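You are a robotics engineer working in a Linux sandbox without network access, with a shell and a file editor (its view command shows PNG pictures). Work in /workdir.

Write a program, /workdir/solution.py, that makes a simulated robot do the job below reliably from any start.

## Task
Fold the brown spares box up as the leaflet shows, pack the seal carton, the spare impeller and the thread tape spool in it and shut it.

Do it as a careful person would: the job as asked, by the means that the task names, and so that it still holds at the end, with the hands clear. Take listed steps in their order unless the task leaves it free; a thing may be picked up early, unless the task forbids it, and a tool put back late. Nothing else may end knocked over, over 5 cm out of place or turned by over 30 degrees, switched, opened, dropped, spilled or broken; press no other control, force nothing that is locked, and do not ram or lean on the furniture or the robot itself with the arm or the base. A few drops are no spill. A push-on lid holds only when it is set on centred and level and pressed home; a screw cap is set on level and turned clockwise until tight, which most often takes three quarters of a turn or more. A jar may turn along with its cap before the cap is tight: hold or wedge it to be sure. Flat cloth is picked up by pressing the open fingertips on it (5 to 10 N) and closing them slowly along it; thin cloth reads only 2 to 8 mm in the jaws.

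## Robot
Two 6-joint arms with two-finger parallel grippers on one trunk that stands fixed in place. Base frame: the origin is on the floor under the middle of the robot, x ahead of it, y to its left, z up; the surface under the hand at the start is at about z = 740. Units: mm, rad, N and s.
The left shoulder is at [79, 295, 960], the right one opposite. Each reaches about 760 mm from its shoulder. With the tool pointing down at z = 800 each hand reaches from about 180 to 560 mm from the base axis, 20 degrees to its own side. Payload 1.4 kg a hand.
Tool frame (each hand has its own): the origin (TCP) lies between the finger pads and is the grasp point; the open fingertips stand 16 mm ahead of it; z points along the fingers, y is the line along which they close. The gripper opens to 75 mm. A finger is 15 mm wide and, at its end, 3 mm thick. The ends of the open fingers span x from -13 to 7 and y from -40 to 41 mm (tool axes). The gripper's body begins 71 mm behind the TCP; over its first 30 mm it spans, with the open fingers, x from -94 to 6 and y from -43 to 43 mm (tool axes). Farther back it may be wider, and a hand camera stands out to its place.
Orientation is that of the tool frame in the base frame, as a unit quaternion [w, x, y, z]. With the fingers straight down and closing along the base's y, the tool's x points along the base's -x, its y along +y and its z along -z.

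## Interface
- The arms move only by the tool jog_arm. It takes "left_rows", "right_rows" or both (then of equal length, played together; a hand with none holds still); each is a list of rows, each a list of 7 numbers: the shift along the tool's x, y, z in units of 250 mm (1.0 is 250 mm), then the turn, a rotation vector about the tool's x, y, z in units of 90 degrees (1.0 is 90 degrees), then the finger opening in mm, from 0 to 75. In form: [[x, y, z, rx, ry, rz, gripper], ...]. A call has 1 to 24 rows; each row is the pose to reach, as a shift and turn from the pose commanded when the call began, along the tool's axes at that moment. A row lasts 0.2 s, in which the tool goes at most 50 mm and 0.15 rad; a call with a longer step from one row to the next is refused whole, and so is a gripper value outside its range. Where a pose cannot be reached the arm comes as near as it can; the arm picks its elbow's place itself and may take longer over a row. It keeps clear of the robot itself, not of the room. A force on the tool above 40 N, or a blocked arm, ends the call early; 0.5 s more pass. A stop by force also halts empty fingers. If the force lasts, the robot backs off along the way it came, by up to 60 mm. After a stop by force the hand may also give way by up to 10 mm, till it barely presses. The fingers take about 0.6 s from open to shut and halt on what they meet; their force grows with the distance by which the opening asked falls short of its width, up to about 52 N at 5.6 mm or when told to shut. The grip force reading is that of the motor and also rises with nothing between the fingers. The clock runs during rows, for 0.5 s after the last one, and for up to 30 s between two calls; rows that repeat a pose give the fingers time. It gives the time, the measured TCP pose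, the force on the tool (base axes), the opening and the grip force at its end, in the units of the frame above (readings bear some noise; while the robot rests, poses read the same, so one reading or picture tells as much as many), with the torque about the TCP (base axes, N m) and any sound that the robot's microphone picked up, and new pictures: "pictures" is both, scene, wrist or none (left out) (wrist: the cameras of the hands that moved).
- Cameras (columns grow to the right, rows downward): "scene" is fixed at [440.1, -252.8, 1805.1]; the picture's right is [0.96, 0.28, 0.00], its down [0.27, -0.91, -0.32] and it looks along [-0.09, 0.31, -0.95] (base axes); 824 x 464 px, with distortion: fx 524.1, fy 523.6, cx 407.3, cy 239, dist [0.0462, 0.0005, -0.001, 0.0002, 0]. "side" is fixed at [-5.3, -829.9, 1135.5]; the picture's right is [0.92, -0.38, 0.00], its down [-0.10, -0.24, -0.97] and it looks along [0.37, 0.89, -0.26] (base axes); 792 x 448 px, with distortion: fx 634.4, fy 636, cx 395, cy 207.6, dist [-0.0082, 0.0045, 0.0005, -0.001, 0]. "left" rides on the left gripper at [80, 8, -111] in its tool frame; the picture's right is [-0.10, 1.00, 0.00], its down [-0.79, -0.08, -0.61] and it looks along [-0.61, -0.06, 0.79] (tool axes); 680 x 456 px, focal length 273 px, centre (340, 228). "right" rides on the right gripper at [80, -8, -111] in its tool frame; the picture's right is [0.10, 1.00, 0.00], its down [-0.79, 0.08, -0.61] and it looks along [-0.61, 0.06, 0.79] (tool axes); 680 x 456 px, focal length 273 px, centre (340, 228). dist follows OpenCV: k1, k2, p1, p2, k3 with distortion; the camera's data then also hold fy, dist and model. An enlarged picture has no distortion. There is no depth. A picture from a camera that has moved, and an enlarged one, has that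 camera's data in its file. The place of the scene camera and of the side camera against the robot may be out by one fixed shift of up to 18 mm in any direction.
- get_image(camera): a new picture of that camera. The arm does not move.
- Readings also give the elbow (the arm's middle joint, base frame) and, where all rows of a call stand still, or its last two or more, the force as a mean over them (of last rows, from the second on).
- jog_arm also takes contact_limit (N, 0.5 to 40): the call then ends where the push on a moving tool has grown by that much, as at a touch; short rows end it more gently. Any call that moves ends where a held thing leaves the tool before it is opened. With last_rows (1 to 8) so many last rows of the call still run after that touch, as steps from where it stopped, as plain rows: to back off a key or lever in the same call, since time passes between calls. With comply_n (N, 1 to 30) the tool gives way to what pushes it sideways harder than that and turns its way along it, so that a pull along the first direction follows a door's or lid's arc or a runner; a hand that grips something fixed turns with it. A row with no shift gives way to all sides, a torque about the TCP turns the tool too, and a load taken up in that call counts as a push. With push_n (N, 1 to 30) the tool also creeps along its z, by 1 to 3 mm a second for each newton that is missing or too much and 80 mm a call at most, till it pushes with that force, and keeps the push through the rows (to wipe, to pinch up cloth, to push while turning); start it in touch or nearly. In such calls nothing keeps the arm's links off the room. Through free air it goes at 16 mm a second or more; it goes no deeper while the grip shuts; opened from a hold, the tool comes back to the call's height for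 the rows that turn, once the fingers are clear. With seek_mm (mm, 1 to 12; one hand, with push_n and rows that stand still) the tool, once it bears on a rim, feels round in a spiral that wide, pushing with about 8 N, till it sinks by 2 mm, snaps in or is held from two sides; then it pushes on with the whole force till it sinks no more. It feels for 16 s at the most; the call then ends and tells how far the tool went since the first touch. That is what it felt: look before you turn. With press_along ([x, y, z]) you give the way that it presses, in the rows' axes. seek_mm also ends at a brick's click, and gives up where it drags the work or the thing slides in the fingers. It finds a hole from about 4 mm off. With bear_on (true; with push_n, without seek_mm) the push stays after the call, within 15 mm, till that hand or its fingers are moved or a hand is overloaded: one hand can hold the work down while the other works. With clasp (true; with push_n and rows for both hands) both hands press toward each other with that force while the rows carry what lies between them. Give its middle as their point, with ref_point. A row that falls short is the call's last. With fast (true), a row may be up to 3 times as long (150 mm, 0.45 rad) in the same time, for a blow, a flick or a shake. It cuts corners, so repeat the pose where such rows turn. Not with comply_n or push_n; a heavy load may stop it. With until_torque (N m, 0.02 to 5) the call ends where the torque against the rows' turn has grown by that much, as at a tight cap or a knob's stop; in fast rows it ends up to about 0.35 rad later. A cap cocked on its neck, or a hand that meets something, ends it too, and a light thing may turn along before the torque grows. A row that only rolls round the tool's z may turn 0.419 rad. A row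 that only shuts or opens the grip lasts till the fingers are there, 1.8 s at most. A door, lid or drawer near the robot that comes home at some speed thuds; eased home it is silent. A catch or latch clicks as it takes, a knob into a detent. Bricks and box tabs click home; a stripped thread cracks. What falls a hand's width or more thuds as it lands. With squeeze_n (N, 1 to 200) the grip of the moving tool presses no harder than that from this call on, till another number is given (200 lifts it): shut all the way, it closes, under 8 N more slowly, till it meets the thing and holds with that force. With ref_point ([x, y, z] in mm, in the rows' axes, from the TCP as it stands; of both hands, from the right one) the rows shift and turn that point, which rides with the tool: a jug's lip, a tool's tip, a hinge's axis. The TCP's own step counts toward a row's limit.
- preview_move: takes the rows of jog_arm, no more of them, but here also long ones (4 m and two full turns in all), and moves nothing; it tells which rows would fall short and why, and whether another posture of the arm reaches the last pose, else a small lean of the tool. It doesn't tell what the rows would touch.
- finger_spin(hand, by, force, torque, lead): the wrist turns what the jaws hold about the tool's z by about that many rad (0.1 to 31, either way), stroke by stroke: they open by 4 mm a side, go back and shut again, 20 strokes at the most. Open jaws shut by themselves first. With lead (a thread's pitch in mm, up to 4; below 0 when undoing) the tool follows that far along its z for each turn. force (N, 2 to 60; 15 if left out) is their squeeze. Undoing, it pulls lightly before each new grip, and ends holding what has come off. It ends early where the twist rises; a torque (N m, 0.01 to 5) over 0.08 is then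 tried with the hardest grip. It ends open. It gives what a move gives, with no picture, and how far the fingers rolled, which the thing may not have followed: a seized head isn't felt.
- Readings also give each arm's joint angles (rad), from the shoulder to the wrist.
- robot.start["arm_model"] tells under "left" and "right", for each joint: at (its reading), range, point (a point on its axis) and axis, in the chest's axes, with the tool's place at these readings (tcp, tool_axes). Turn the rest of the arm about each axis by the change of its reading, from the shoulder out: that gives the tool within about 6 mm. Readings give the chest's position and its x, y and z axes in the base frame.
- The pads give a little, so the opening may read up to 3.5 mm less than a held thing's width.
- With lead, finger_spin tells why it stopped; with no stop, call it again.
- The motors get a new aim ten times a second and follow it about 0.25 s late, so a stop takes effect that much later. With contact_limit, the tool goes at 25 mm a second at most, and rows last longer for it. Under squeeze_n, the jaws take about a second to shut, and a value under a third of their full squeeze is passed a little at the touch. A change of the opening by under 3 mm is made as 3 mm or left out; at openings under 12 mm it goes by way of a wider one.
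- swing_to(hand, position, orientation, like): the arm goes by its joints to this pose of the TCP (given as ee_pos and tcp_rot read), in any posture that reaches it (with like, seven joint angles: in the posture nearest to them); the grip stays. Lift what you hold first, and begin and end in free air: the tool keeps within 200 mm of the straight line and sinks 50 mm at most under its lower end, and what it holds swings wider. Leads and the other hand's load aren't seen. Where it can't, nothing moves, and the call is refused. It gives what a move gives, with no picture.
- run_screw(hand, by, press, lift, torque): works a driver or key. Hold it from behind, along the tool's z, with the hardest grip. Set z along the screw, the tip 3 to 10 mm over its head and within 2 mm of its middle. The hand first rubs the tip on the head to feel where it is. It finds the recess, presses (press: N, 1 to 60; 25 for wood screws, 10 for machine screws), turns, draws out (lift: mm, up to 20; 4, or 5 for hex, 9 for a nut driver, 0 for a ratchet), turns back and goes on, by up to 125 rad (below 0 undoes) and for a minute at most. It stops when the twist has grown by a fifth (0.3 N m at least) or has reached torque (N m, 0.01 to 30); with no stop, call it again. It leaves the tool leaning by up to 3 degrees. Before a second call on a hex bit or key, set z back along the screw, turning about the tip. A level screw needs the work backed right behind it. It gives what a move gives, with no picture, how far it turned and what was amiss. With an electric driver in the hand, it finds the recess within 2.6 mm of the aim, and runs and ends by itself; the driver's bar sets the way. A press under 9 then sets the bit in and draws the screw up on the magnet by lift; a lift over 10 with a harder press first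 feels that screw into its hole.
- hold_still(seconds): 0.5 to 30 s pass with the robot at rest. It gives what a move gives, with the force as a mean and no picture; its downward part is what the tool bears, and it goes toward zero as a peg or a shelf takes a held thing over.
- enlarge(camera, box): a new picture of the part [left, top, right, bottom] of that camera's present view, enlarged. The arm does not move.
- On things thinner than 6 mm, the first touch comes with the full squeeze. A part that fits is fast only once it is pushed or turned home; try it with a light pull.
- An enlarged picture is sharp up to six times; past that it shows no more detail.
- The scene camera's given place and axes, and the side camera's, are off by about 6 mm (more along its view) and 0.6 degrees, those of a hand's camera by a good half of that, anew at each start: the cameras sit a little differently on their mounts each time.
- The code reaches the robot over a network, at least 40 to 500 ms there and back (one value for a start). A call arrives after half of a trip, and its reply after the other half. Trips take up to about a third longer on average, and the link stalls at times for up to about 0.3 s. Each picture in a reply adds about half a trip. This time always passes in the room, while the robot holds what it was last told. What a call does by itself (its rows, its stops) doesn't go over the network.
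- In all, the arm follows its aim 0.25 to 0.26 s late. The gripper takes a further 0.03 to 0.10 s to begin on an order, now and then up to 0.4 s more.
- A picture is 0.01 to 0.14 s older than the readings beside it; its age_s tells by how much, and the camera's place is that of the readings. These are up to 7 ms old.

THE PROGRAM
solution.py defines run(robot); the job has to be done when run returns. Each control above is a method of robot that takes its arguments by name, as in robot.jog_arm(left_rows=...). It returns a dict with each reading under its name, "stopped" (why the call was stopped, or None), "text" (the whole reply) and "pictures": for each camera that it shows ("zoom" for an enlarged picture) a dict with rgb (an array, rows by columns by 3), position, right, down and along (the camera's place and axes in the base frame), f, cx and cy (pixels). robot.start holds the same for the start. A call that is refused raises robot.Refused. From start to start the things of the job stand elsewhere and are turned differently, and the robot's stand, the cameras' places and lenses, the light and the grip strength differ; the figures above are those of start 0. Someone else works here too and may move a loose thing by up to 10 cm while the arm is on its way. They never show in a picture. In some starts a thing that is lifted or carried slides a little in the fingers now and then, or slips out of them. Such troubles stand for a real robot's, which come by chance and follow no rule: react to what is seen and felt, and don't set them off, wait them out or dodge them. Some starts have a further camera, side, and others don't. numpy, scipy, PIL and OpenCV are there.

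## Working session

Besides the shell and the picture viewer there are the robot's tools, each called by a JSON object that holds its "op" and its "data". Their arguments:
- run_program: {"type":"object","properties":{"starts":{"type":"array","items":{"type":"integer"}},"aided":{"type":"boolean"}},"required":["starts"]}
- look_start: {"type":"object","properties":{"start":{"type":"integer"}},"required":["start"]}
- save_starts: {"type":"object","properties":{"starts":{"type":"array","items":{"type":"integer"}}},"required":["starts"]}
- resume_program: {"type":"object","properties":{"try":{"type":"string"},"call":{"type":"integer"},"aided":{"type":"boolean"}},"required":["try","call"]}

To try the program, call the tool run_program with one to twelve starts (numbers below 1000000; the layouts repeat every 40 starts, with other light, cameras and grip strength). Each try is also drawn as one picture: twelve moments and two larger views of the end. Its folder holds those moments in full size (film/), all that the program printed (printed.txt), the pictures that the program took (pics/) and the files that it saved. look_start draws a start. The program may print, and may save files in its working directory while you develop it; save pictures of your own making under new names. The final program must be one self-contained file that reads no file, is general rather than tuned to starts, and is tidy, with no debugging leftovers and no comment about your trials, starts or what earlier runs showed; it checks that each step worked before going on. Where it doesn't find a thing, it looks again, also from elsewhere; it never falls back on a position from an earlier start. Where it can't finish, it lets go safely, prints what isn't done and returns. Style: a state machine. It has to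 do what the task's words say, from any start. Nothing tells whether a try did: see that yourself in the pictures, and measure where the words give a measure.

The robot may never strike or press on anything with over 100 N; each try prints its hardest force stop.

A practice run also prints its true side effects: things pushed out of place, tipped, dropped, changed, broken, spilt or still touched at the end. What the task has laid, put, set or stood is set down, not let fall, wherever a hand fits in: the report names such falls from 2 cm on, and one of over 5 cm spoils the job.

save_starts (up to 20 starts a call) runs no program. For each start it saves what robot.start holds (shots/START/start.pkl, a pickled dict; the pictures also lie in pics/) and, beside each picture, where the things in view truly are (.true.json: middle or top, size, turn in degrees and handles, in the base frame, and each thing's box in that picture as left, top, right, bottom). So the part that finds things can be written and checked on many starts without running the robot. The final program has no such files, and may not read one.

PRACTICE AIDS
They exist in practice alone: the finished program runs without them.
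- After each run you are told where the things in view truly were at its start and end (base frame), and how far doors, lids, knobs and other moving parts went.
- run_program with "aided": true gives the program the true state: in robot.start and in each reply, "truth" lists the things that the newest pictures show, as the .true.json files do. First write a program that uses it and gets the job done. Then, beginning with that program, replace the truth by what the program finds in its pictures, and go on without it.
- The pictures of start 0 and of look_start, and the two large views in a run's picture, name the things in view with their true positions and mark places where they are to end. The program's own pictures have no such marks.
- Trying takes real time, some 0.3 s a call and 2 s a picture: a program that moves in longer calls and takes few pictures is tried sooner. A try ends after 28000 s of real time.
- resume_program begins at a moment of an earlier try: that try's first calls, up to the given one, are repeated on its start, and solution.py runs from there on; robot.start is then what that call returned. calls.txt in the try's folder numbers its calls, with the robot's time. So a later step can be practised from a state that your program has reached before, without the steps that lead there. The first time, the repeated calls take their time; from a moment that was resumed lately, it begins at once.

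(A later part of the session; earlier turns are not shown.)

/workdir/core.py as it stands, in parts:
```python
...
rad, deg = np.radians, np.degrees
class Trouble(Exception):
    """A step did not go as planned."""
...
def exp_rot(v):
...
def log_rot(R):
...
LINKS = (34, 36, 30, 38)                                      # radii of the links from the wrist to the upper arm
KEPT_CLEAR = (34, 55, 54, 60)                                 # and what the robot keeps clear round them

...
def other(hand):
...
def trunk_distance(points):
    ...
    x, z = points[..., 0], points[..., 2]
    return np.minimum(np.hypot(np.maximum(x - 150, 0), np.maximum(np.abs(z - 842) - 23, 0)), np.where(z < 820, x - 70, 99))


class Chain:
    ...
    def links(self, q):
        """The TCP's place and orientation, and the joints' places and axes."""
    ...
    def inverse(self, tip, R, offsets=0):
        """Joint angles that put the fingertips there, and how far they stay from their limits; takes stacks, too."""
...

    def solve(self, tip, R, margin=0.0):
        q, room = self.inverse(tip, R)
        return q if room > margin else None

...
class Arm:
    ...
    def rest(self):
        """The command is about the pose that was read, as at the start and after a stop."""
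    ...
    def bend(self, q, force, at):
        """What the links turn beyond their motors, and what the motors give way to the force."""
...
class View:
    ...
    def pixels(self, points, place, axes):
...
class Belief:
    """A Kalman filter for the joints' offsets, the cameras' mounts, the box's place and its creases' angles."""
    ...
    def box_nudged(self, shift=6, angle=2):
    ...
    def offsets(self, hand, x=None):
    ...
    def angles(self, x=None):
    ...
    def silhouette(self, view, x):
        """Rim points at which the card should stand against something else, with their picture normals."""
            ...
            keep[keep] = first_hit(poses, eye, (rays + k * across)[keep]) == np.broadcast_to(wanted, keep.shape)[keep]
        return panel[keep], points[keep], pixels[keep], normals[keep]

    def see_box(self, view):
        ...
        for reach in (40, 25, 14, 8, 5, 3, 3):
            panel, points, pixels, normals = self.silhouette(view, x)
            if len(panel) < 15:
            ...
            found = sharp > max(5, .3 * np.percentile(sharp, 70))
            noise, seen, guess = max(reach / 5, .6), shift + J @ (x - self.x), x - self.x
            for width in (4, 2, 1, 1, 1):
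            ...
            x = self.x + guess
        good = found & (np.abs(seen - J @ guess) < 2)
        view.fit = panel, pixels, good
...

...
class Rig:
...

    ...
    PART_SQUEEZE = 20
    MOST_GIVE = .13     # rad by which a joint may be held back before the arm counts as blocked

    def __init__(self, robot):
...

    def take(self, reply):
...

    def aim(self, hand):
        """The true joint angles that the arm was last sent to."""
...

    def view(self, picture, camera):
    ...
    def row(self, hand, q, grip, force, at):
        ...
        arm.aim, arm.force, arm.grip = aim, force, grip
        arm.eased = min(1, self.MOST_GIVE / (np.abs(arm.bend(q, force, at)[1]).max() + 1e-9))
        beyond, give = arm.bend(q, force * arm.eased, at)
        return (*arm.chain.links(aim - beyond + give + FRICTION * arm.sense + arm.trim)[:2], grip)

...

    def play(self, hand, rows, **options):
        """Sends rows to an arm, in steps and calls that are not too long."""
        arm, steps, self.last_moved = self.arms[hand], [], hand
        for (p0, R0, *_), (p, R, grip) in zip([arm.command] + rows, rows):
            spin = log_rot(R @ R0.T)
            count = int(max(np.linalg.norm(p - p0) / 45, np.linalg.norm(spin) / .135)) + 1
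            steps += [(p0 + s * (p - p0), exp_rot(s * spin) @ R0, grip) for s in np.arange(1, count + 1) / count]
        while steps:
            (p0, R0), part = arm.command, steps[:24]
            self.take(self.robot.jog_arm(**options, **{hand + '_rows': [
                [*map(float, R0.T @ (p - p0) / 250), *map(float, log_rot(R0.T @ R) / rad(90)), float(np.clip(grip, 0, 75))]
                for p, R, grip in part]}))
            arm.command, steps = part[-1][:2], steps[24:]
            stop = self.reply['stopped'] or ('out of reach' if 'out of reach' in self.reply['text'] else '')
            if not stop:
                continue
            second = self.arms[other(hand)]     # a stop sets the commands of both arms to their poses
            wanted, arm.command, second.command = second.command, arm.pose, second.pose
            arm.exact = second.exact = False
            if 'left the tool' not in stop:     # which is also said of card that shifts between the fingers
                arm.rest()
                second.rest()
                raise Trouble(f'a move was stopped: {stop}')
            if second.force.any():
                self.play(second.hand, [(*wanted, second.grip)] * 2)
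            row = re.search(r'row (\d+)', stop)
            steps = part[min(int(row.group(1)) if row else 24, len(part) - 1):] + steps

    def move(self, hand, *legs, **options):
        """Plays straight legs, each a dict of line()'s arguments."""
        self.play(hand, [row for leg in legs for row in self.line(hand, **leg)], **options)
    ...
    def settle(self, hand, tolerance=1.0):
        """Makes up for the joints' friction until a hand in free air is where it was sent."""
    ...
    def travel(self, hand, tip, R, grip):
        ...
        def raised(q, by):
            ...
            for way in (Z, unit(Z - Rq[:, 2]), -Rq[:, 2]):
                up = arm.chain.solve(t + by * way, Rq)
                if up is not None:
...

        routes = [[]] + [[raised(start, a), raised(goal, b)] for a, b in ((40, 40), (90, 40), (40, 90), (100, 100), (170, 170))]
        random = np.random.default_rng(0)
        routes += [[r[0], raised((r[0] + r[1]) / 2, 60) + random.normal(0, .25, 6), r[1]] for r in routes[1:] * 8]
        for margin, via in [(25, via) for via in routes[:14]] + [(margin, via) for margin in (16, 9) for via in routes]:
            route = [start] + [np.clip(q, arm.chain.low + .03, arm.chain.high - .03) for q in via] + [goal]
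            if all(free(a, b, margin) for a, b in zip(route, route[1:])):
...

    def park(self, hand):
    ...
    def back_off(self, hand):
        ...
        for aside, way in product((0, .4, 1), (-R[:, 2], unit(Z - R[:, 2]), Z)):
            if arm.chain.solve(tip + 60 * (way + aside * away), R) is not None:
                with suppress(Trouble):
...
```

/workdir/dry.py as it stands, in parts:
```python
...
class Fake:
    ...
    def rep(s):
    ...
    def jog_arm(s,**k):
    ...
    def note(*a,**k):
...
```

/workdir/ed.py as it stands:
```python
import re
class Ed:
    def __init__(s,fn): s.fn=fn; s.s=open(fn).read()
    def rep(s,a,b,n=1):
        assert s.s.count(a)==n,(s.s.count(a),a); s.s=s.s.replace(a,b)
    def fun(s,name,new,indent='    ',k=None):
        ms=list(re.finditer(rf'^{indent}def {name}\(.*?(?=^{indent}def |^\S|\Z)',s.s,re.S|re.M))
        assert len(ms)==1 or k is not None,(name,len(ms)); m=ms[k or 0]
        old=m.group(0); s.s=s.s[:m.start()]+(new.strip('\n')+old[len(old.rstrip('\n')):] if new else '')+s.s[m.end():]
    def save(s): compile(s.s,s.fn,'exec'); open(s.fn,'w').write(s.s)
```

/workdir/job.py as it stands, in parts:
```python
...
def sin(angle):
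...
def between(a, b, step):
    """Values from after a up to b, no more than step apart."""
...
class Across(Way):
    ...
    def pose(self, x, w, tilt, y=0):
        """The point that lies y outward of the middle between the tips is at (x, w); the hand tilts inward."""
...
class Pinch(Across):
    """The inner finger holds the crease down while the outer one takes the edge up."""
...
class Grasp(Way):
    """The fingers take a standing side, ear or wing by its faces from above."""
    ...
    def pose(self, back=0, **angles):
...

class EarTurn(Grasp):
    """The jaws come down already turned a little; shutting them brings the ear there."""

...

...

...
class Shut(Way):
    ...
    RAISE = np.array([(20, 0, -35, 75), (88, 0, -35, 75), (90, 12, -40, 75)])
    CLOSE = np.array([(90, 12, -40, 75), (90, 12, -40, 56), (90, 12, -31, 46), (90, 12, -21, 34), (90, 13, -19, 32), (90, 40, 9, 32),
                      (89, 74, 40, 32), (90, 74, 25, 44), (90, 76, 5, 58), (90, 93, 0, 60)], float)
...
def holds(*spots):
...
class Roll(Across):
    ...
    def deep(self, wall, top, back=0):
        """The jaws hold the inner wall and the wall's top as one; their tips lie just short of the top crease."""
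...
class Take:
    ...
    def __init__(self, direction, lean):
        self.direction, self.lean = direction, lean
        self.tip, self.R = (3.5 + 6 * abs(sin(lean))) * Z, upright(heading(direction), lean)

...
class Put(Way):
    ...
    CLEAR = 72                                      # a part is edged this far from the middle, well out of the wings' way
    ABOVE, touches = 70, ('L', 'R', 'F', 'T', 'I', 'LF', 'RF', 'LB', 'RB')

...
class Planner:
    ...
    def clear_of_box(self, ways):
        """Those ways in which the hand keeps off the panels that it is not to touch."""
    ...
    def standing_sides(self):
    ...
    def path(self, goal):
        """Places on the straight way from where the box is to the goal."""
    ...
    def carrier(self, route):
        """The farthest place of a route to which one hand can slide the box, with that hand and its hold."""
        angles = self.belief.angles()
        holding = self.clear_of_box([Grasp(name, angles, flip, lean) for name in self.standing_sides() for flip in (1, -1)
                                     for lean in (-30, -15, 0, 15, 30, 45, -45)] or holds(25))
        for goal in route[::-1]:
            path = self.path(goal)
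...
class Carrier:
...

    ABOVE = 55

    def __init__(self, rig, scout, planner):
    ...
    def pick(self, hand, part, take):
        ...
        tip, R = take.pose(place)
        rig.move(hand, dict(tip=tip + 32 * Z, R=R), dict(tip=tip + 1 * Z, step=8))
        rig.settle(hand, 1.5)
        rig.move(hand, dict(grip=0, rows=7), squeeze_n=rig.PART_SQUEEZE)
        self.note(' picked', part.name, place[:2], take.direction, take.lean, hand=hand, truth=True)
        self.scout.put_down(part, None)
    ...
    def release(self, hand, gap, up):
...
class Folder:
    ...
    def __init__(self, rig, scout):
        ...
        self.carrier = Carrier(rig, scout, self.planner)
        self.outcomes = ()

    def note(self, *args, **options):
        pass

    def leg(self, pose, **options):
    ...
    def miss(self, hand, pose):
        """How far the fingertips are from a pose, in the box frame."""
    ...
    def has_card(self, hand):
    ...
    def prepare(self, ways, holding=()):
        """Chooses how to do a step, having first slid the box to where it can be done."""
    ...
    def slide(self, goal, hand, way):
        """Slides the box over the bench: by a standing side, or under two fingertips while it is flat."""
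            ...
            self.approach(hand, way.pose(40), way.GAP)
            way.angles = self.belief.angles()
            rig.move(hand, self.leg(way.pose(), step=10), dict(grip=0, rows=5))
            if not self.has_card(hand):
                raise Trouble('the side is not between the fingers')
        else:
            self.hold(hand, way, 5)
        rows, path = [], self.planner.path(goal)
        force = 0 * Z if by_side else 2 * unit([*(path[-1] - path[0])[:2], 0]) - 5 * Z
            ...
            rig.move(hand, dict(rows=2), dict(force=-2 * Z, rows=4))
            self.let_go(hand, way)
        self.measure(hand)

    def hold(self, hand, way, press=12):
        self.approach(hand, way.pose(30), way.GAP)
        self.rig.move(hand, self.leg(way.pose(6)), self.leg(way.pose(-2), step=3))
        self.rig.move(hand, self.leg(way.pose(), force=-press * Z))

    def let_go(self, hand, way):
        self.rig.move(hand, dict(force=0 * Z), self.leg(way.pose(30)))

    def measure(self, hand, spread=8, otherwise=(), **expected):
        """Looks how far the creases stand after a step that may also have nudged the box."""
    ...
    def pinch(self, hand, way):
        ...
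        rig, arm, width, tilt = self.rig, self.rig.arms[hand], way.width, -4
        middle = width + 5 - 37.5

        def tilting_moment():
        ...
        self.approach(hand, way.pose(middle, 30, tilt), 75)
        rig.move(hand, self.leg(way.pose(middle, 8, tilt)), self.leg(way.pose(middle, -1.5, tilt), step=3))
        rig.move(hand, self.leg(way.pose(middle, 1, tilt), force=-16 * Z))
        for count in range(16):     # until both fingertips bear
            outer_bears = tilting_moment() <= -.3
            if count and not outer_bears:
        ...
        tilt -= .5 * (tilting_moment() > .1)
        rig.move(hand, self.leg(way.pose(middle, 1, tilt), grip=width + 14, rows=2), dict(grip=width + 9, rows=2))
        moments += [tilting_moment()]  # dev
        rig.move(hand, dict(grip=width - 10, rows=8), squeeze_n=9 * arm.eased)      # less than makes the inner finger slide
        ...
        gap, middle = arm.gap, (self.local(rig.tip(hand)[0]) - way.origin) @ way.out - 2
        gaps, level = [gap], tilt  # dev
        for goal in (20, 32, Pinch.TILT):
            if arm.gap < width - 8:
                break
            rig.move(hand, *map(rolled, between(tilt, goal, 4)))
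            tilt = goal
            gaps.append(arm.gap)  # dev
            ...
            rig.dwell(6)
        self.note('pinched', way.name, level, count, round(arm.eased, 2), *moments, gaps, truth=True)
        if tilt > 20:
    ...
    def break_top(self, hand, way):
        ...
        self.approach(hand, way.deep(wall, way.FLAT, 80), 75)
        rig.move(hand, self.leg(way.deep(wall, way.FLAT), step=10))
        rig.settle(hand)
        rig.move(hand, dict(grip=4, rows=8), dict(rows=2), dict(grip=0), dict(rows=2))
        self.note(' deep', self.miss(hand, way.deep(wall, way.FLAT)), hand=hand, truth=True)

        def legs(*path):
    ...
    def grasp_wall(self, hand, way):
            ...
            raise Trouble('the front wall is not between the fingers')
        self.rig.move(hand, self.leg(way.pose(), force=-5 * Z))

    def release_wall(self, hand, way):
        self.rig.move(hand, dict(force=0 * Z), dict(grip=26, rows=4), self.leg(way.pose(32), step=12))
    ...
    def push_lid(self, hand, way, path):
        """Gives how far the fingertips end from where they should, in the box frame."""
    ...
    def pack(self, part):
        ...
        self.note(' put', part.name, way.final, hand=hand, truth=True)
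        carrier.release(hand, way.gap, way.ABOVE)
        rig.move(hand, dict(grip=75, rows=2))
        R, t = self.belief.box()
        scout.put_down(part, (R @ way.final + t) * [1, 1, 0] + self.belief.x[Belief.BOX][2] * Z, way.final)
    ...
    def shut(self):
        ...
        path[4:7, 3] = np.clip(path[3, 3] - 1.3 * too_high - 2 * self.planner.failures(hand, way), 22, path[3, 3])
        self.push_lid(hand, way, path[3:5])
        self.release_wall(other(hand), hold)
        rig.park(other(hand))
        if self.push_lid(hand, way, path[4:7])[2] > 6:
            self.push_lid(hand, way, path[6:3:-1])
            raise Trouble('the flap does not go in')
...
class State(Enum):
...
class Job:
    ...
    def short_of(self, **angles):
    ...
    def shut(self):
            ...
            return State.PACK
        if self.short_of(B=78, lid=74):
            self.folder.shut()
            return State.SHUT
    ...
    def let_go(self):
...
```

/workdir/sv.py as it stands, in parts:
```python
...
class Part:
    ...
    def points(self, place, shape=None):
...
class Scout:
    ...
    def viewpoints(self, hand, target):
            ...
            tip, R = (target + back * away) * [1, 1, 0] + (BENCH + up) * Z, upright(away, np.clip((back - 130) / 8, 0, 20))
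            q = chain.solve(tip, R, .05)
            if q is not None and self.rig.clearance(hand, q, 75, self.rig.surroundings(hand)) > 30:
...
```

```bash
cd /workdir && cp job.py job_13.py && cp core.py core_13.py && cat > p1.py <<'E'
from ed import Ed
e=Ed('core.py')
e.rep("KEPT_CLEAR = (34, 55, 54, 60) ","KEPT_CLEAR = (44, 64, 60, 60) ")
e.rep("np.maximum(x - 150, 0), np.maximum(np.abs(z - 842) - 23, 0)","np.maximum(x - 158, 0), np.maximum(np.abs(z - 842) - 27, 0)")
e.rep('''    def solve(self, tip, R, margin=0.0):
        q, room = self.inverse(tip, R)''','''    def solve(self, tip, R, margin=0.0, offsets=0):
        q, room = self.inverse(tip, R, offsets)''')
e.rep('''    MOST_GIVE = .13     # rad by which a joint may be held back before the arm counts as blocked
''','''    MOST_GIVE, MOST_LAG = .13, 84       # how far a joint and the tool may be held back before the arm counts as blocked
''')
e.rep('''        arm.eased = min(1, self.MOST_GIVE / (np.abs(arm.bend(q, force, at)[1]).max() + 1e-9))
''','''        give, (p, _, points, axes) = arm.bend(q, force, at)[1], arm.chain.links(q)
        arm.eased = 1 / max(1, np.abs(give).max() / self.MOST_GIVE, np.linalg.norm(give @ np.cross(axes, p - points)) / self.MOST_LAG)
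''')
e.rep('''    def aim(self, hand):''','''    def solve(self, hand, tip, R, margin=.03):
        return self.arms[hand].chain.solve(tip, R, margin, self.belief.offsets(hand))

    def aim(self, hand):''')
e.fun('play','''    def play(self, hand, rows, **options):
        """Sends rows to an arm, in steps and calls that are not too long."""
        arm, self.last_moved = self.arms[hand], hand
        while rows:
            steps = []
            for (p0, R0, *_), (p, R, grip) in zip([arm.command] + rows, rows):
                spin = log_rot(R @ R0.T)
                count = int(max(np.linalg.norm(p - p0) / 45, np.linalg.norm(spin) / .135)) + 1
                steps += [(p0 + s * (p - p0), exp_rot(s * spin) @ R0, grip) for s in np.arange(1, count + 1) / count]
            (p0, R0), part, rows = arm.command, steps[:24], steps[24:]
            self.take(self.robot.jog_arm(**options, **{hand + '_rows': [
                [*map(float, R0.T @ (p - p0) / 250), *map(float, log_rot(R0.T @ R) / rad(90)), float(np.clip(grip, 0, 75))]
                for p, R, grip in part]}))
            arm.command = part[-1][:2]
            stop = self.reply['stopped'] or ('out of reach' if 'out of reach' in self.reply['text'] else '')
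            if not stop:
                continue
            second = self.arms[other(hand)]     # a stop sets the commands of both arms to their poses
            wanted, arm.command, second.command = second.command, arm.pose, second.pose
            arm.exact = second.exact = False
            if 'left the tool' not in stop:     # which is also said of card that shifts between the fingers
                arm.rest()
                second.rest()
                raise Trouble(f'a move was stopped: {stop}')
            if second.force.any():
                self.play(second.hand, [(*wanted, second.grip)] * 2)
                self.last_moved = hand
            row = re.search(r'row (\\d+)', stop)
            rows = part[min(int(row.group(1)) if row else 24, len(part) - 1):] + rows
''')
e.rep("up = arm.chain.solve(t + by * way, Rq)","up = self.solve(hand, t + by * way, Rq)")
e.rep("            route = [start] + [np.clip(q, arm.chain.low + .03, arm.chain.high - .03) for q in via] + [goal]","            route = [start] + [np.clip(q - offsets, arm.chain.low + .04, arm.chain.high - .04) + offsets for q in via] + [goal]")
e.rep("        random = np.random.default_rng(0)\n","        random, offsets = np.random.default_rng(0), self.belief.offsets(hand)\n")
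e.rep("            if arm.chain.solve(tip + 60 * (way + aside * away), R) is not None:","            if self.solve(hand, tip + 60 * (way + aside * away), R) is not None:")
e.rep("        return panel[keep], points[keep], pixels[keep], normals[keep]","        return panel[keep], points[keep], pixels[keep], normals[keep], view.focal[0] / depth[keep]")
e.rep("panel, points, pixels, normals = self.silhouette(view, x)","panel, points, pixels, normals, scale = self.silhouette(view, x)")
e.rep("noise, seen, guess = max(reach / 5, .6), shift","noise, seen, guess = np.maximum(max(reach / 5, .6), .4 * scale), shift")
e.rep("good = found & (np.abs(seen - J @ guess) < 2)","good = found & (np.abs(seen - J @ guess) < np.maximum(2, 1.3 * scale))")
e.save()
e=Ed('sv.py')
e.rep("q = chain.solve(tip, R, .05)","q = self.rig.solve(hand, tip, R, .05)")
e.save()
e=Ed('job.py')
e.rep("self.tip, self.R = (3.5 + 6 * abs(sin(lean))) * Z, upright","self.tip, self.R = 6 * abs(sin(lean)) * Z, upright")
e.rep('''        rig.move(hand, dict(tip=tip + 32 * Z, R=R), dict(tip=tip + 1 * Z, step=8))
        rig.settle(hand, 1.5)
        rig.move(hand, dict(grip=0, rows=7), squeeze_n=rig.PART_SQUEEZE)
''','''        rig.move(hand, dict(tip=tip + 35 * Z, R=R), dict(tip=tip + 5 * Z, step=8))
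        rig.settle(hand, 1.5)
        rig.move(hand, dict(tip=tip, step=2), dict(grip=0, rows=7), squeeze_n=rig.PART_SQUEEZE)
''')
e.rep("    ABOVE = 55\n","    ABOVE = 58\n")
e.rep("    ABOVE, touches = 70, (","    ABOVE, touches = 73, (")
e.rep('''            way.angles = self.belief.angles()
            rig.move(hand, self.leg(way.pose(), step=10), dict(grip=0, rows=5))
            if not self.has_card(hand):
                raise Trouble('the side is not between the fingers')
''','''            way.angles = self.belief.angles()
            if way.angles['F'] > 80:        # a side that is left leaning inward would catch the lid's wing
                way.angles[way.name] = 87
            rig.move(hand, self.leg(way.pose(), step=10), dict(grip=0, rows=5))
            if not self.has_card(hand):
                raise Trouble('the side is not between the fingers')
''')
e.rep('''            self.let_go(hand, way)
        self.measure(hand)
''','''            self.let_go(hand, way)
        self.measure(hand)

    def ease_out(self, name):
        hand, way, _ = self.prepare(side_grasps([name], self.belief.angles()))
        self.slide(self.belief.x[Belief.BOX].copy(), hand, way)
''')
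e.rep('''        angles = self.belief.angles()
        holding = self.clear_of_box([Grasp(name, angles, flip, lean) for name in self.standing_sides() for flip in (1, -1)
                                     for lean in (-30, -15, 0, 15, 30, 45, -45)] or holds(25))
''','''        holding = self.clear_of_box(side_grasps(self.standing_sides(), self.belief.angles()) or holds(25))
''')
e.rep('''class EarTurn(Grasp):''','''def side_grasps(names, angles):
    return [Grasp(name, angles, flip, lean) for name in names for flip in (1, -1) for lean in (-30, -15, 0, 15, 30, 45, -45)]


class EarTurn(Grasp):''')
e.rep('''        self.rig.move(hand, self.leg(way.pose(), force=-press * Z))
''','''        self.rig.move(hand, self.leg(way.pose(), force=-press * Z))
        self.belief.box_nudged(4, 1)
''')
e.rep('''        self.rig.move(hand, dict(force=0 * Z), self.leg(way.pose(30)))
''','''        self.rig.move(hand, dict(force=0 * Z), self.leg(way.pose(30)))
        self.belief.box_nudged(3, 1)
''')
e.rep('''        self.rig.move(hand, self.leg(way.pose(), force=-5 * Z))
''','''        self.rig.move(hand, self.leg(way.pose(), force=-5 * Z))
        self.belief.box_nudged(4, 2)
''')
e.rep('''        carrier.release(hand, way.gap, way.ABOVE)
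''','''        carrier.release(hand, way.gap, way.ABOVE)
        self.belief.box_nudged(2, 1)
''')
e.rep('''        rig.move(hand, self.leg(way.deep(wall, way.FLAT), step=10))
        rig.settle(hand)
        rig.move(hand, dict(grip=4, rows=8), dict(rows=2), dict(grip=0), dict(rows=2))
        self.note(' deep', self.miss(hand, way.deep(wall, way.FLAT)), hand=hand, truth=True)
''','''        pose, deeper = way.deep(wall, way.FLAT), 0
        for count in range(4):      # the closing jaws may ride up on the bent inner wall
            rig.move(hand, dict(grip=30 if count else 75, rows=3), self.leg(way.deep(wall, way.FLAT, -deeper), step=10))
            rig.settle(hand)
            rig.move(hand, dict(grip=4, rows=8), dict(rows=2), dict(grip=0), dict(rows=2))
            short = -self.miss(hand, pose) @ pose[1][:, 2]
            self.note(' deep', deeper, short, self.miss(hand, pose), hand=hand, truth=True)
            if -2.5 < short < 1.4:
                break
            deeper = np.clip(deeper + .7 * short, -2, 4)
''')
e.rep("        self.outcomes = ()\n\n    def note","        self.outcomes = ()\n        self.tight = []     # sides that may be in a wing's way\n\n    def note")
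e.rep("(90, 13, -19, 32), (90, 40, 9, 32),","(90, 13, -19, 32), (90, 44, 12, 32),")
e.rep('''        self.push_lid(hand, way, path[3:5])
        self.release_wall(other(hand), hold)
        rig.park(other(hand))
        if self.push_lid(hand, way, path[4:7])[2] > 6:
''','''        ahead = self.push_lid(hand, way, path[3:5])[1]
        self.release_wall(other(hand), hold)
        rig.park(other(hand))
        if self.push_lid(hand, way, path[4:6])[1] > ahead + 7:
            self.tight = ['L', 'R']
            self.push_lid(hand, way, path[5:1:-1])
            raise Trouble('a wing does not go in')
        if self.push_lid(hand, way, path[5:7])[2] > 6:
''')
e.rep('''        if self.short_of(B=78, lid=74):
''','''        if self.folder.tight:
            self.folder.ease_out(self.folder.tight.pop())
            return State.SHUT
        if self.short_of(B=78, lid=74):
''')
e.rep('''        middle = width + 5 - 37.5
''','''        self.variant = getattr(self, 'variant', 0) + 1  # dev
        gap = 75 if self.variant % 4 == 0 else width + 7  # dev
        middle = width + 4.5 - gap / 2
''')
e.rep("        rig.move(hand, self.leg(way.pose(middle, 8, tilt)), self.leg(way.pose(middle, -1.5, tilt), step=3))\n        rig.move(hand, self.leg(way.pose(middle, 1, tilt), force=-16","        rig.move(hand, self.leg(way.pose(middle, 8, tilt), grip=gap, rows=3), self.leg(way.pose(middle, -1.5, tilt), step=3))\n        rig.move(hand, self.leg(way.pose(middle, 1, tilt), force=-16")
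e.rep("outer_bears = tilting_moment() <= -.3","outer_bears = tilting_moment() <= -.004 * gap")
e.rep('''        rig.move(hand, self.leg(way.pose(middle, 1, tilt), grip=width + 14, rows=2), dict(grip=width + 9, rows=2))
''','''        if gap > 74: rig.move(hand, self.leg(way.pose(middle, 1, tilt), grip=width + 14, rows=2), dict(grip=width + 9, rows=2))  # dev
        else: rig.move(hand, self.leg(way.pose(middle, 1, tilt), rows=2))  # dev
''')
e.rep('''        gaps, level = [gap], tilt  # dev
        for goal in (20, 32, Pinch.TILT):
            if arm.gap < width - 8:
                break
            rig.move(hand, *map(rolled, between(tilt, goal, 4)))
''','''        gaps, level = [gap], tilt  # dev
        for goal, step in ((6, 1.2), (20, 3), (32, 3), (Pinch.TILT, 4)):
            if arm.gap < width - 8:
                break
            rig.move(hand, *map(rolled, between(tilt, goal, step)))
''')
e.rep("self.note('pinched', way.name, level,","self.note('pinched', 'wide' if self.variant % 4 == 0 else 'narrow', way.name, level,")
e.save()
E
python p1.py && cat dry.py | head -30; grep -n "silhouette" *.py | grep -v "^core" | cut -c1-80 | head -3
```

```text
"""python dry.py layout [v]: whole job with a fake robot (no vision, no physics)"""
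import sys,pickle,json,runpy,os,io,contextlib,glob,time
from jd import *
class Fake:
    class Refused(Exception): pass
    def __init__(s,n):
        s.start=pickle.load(open(f'/workdir/shots/{n}/start.pkl','rb')); s.start['stopped']=None; s.T={}
        for fn in glob.glob(f'/workdir/shots/{n}/pics/*.true.json'): s.T.update({t['name']:t for t in json.load(open(fn))['things']})
        s.k={h:Chain(s.start,h) for h in HANDS}; s.q={h:s.k[h].q0.copy() for h in s.k}; s.cmd={h:s.k[h].links(s.q[h])[:2] for h in s.k}; s.g={h:75 for h in s.k}; s.n=0; s.least=8; s.sq=200
    def rep(s):
        r=dict(s.start); s.n+=1; r['text']='heard: click, click'
        for h in s.k:
            p,R=s.k[h].links(s.q[h])[:2]; r[h+'_ee_pos']=p; r[h+'_tcp_rot']=np.roll(Rotation.from_matrix(R).as_quat(),1); r[h+'_joint angles']=np.insert(s.q[h],2,0); r[h+'_finger_gap']=s.g[h]
        return r
    def jog_arm(s,**k):
        for h in s.k:
            p0,R0=s.cmd[h]; prev=np.zeros(7)
            for r in k.get(h+'_rows',[]):
                r=np.array(r)
                assert np.linalg.norm(r[:3]-prev[:3])*250<50 and np.linalg.norm(log_rot(exp_rot(r[3:6]*np.pi/2)@exp_rot(prev[3:6]*np.pi/2).T))<.15, ('step',h,r-prev)
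                prev=r; s.cmd[h]=p,R=(p0+R0@r[:3]*250,R0@exp_rot(r[3:6]*np.pi/2)); q=s.k[h].solve(p+16*R[:,2],R,-.03)
                if q is None: raise Trouble(f'FAKE reach {h} {p}')
                s.q[h]=q; s.sq=k.get('squeeze_n',getattr(s,'sq',200)) if 1 else 0; s.g[h]=max(r[6],s.least)+12*(s.__dict__['sq']<9.5)
        return s.rep()
    def __getattr__(s,n): return lambda **k: s.rep()
def patch(F,n):
    Rig.glance=Rig.overview=lambda *a:None; Belief.explain=lambda *a:1; Folder.has_card=lambda *a:True; Rig.settle=lambda *a:None
    def survey(s):
        r=s.rig; b=F.T['brown spares box']; r.belief.x[Belief.BOX]=[*b['centre'][:2],rad(b['yaw'])]
        v=r.view(F.start['pictures']['scene'],'scene')
final.py:516:    def silhouette(self, view, x):
final.py:546:            panel, points, pixels, normals = self.silhouette(view, 
p1.py:54:e.rep("panel, points, pixels, normals = self.silhouette(view, x)","pane
```

```bash
cd /workdir && ls && wc -l core.py sv.py job.py
```

```text
__pycache__
a.log
b.log
bel.py
boxm.py
build.py
cal1.py
cal2.py
cal3.py
core.py
core_12.py
core_13.py
core_v1.py
core_v2.py
crop.py
d1.txt
d2.txt
dev.py
dry.py
ed.py
exp_ears.py
exp_pinch.py
final.py
fold.py
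fr.py
geo.py
gp.py
jd.py
job.py
job_12.py
job_13.py
job_v1.py
job_v2.py
job_v3.py
kin.py
lib0.py
lib1.py
lib2.py
m.png
mont.py
p1.py
pics
reach.py
rect.py
relook.py
runs
scan.py
scan2.py
scan3.py
shots
solution.py
start0
state
stub.py
summ.py
sv.py
sv_v2.py
sv_v3.py
t1.py
t10.py
t11.py
t12.py
t2.py
t3.py
t4.py
t5.py
t6.py
t7.py
t8.py
t9.py
t_cal.py
t_clr.py
t_ekf.py
t_hold.py
t_look.py
t_meet.py
t_meet2.py
t_meet3.py
t_meet4.py
t_parts.py
tips.py
top.py
top2.py
vis.py
   823 core.py
   266 sv.py
  1311 job.py
  2400 total
```

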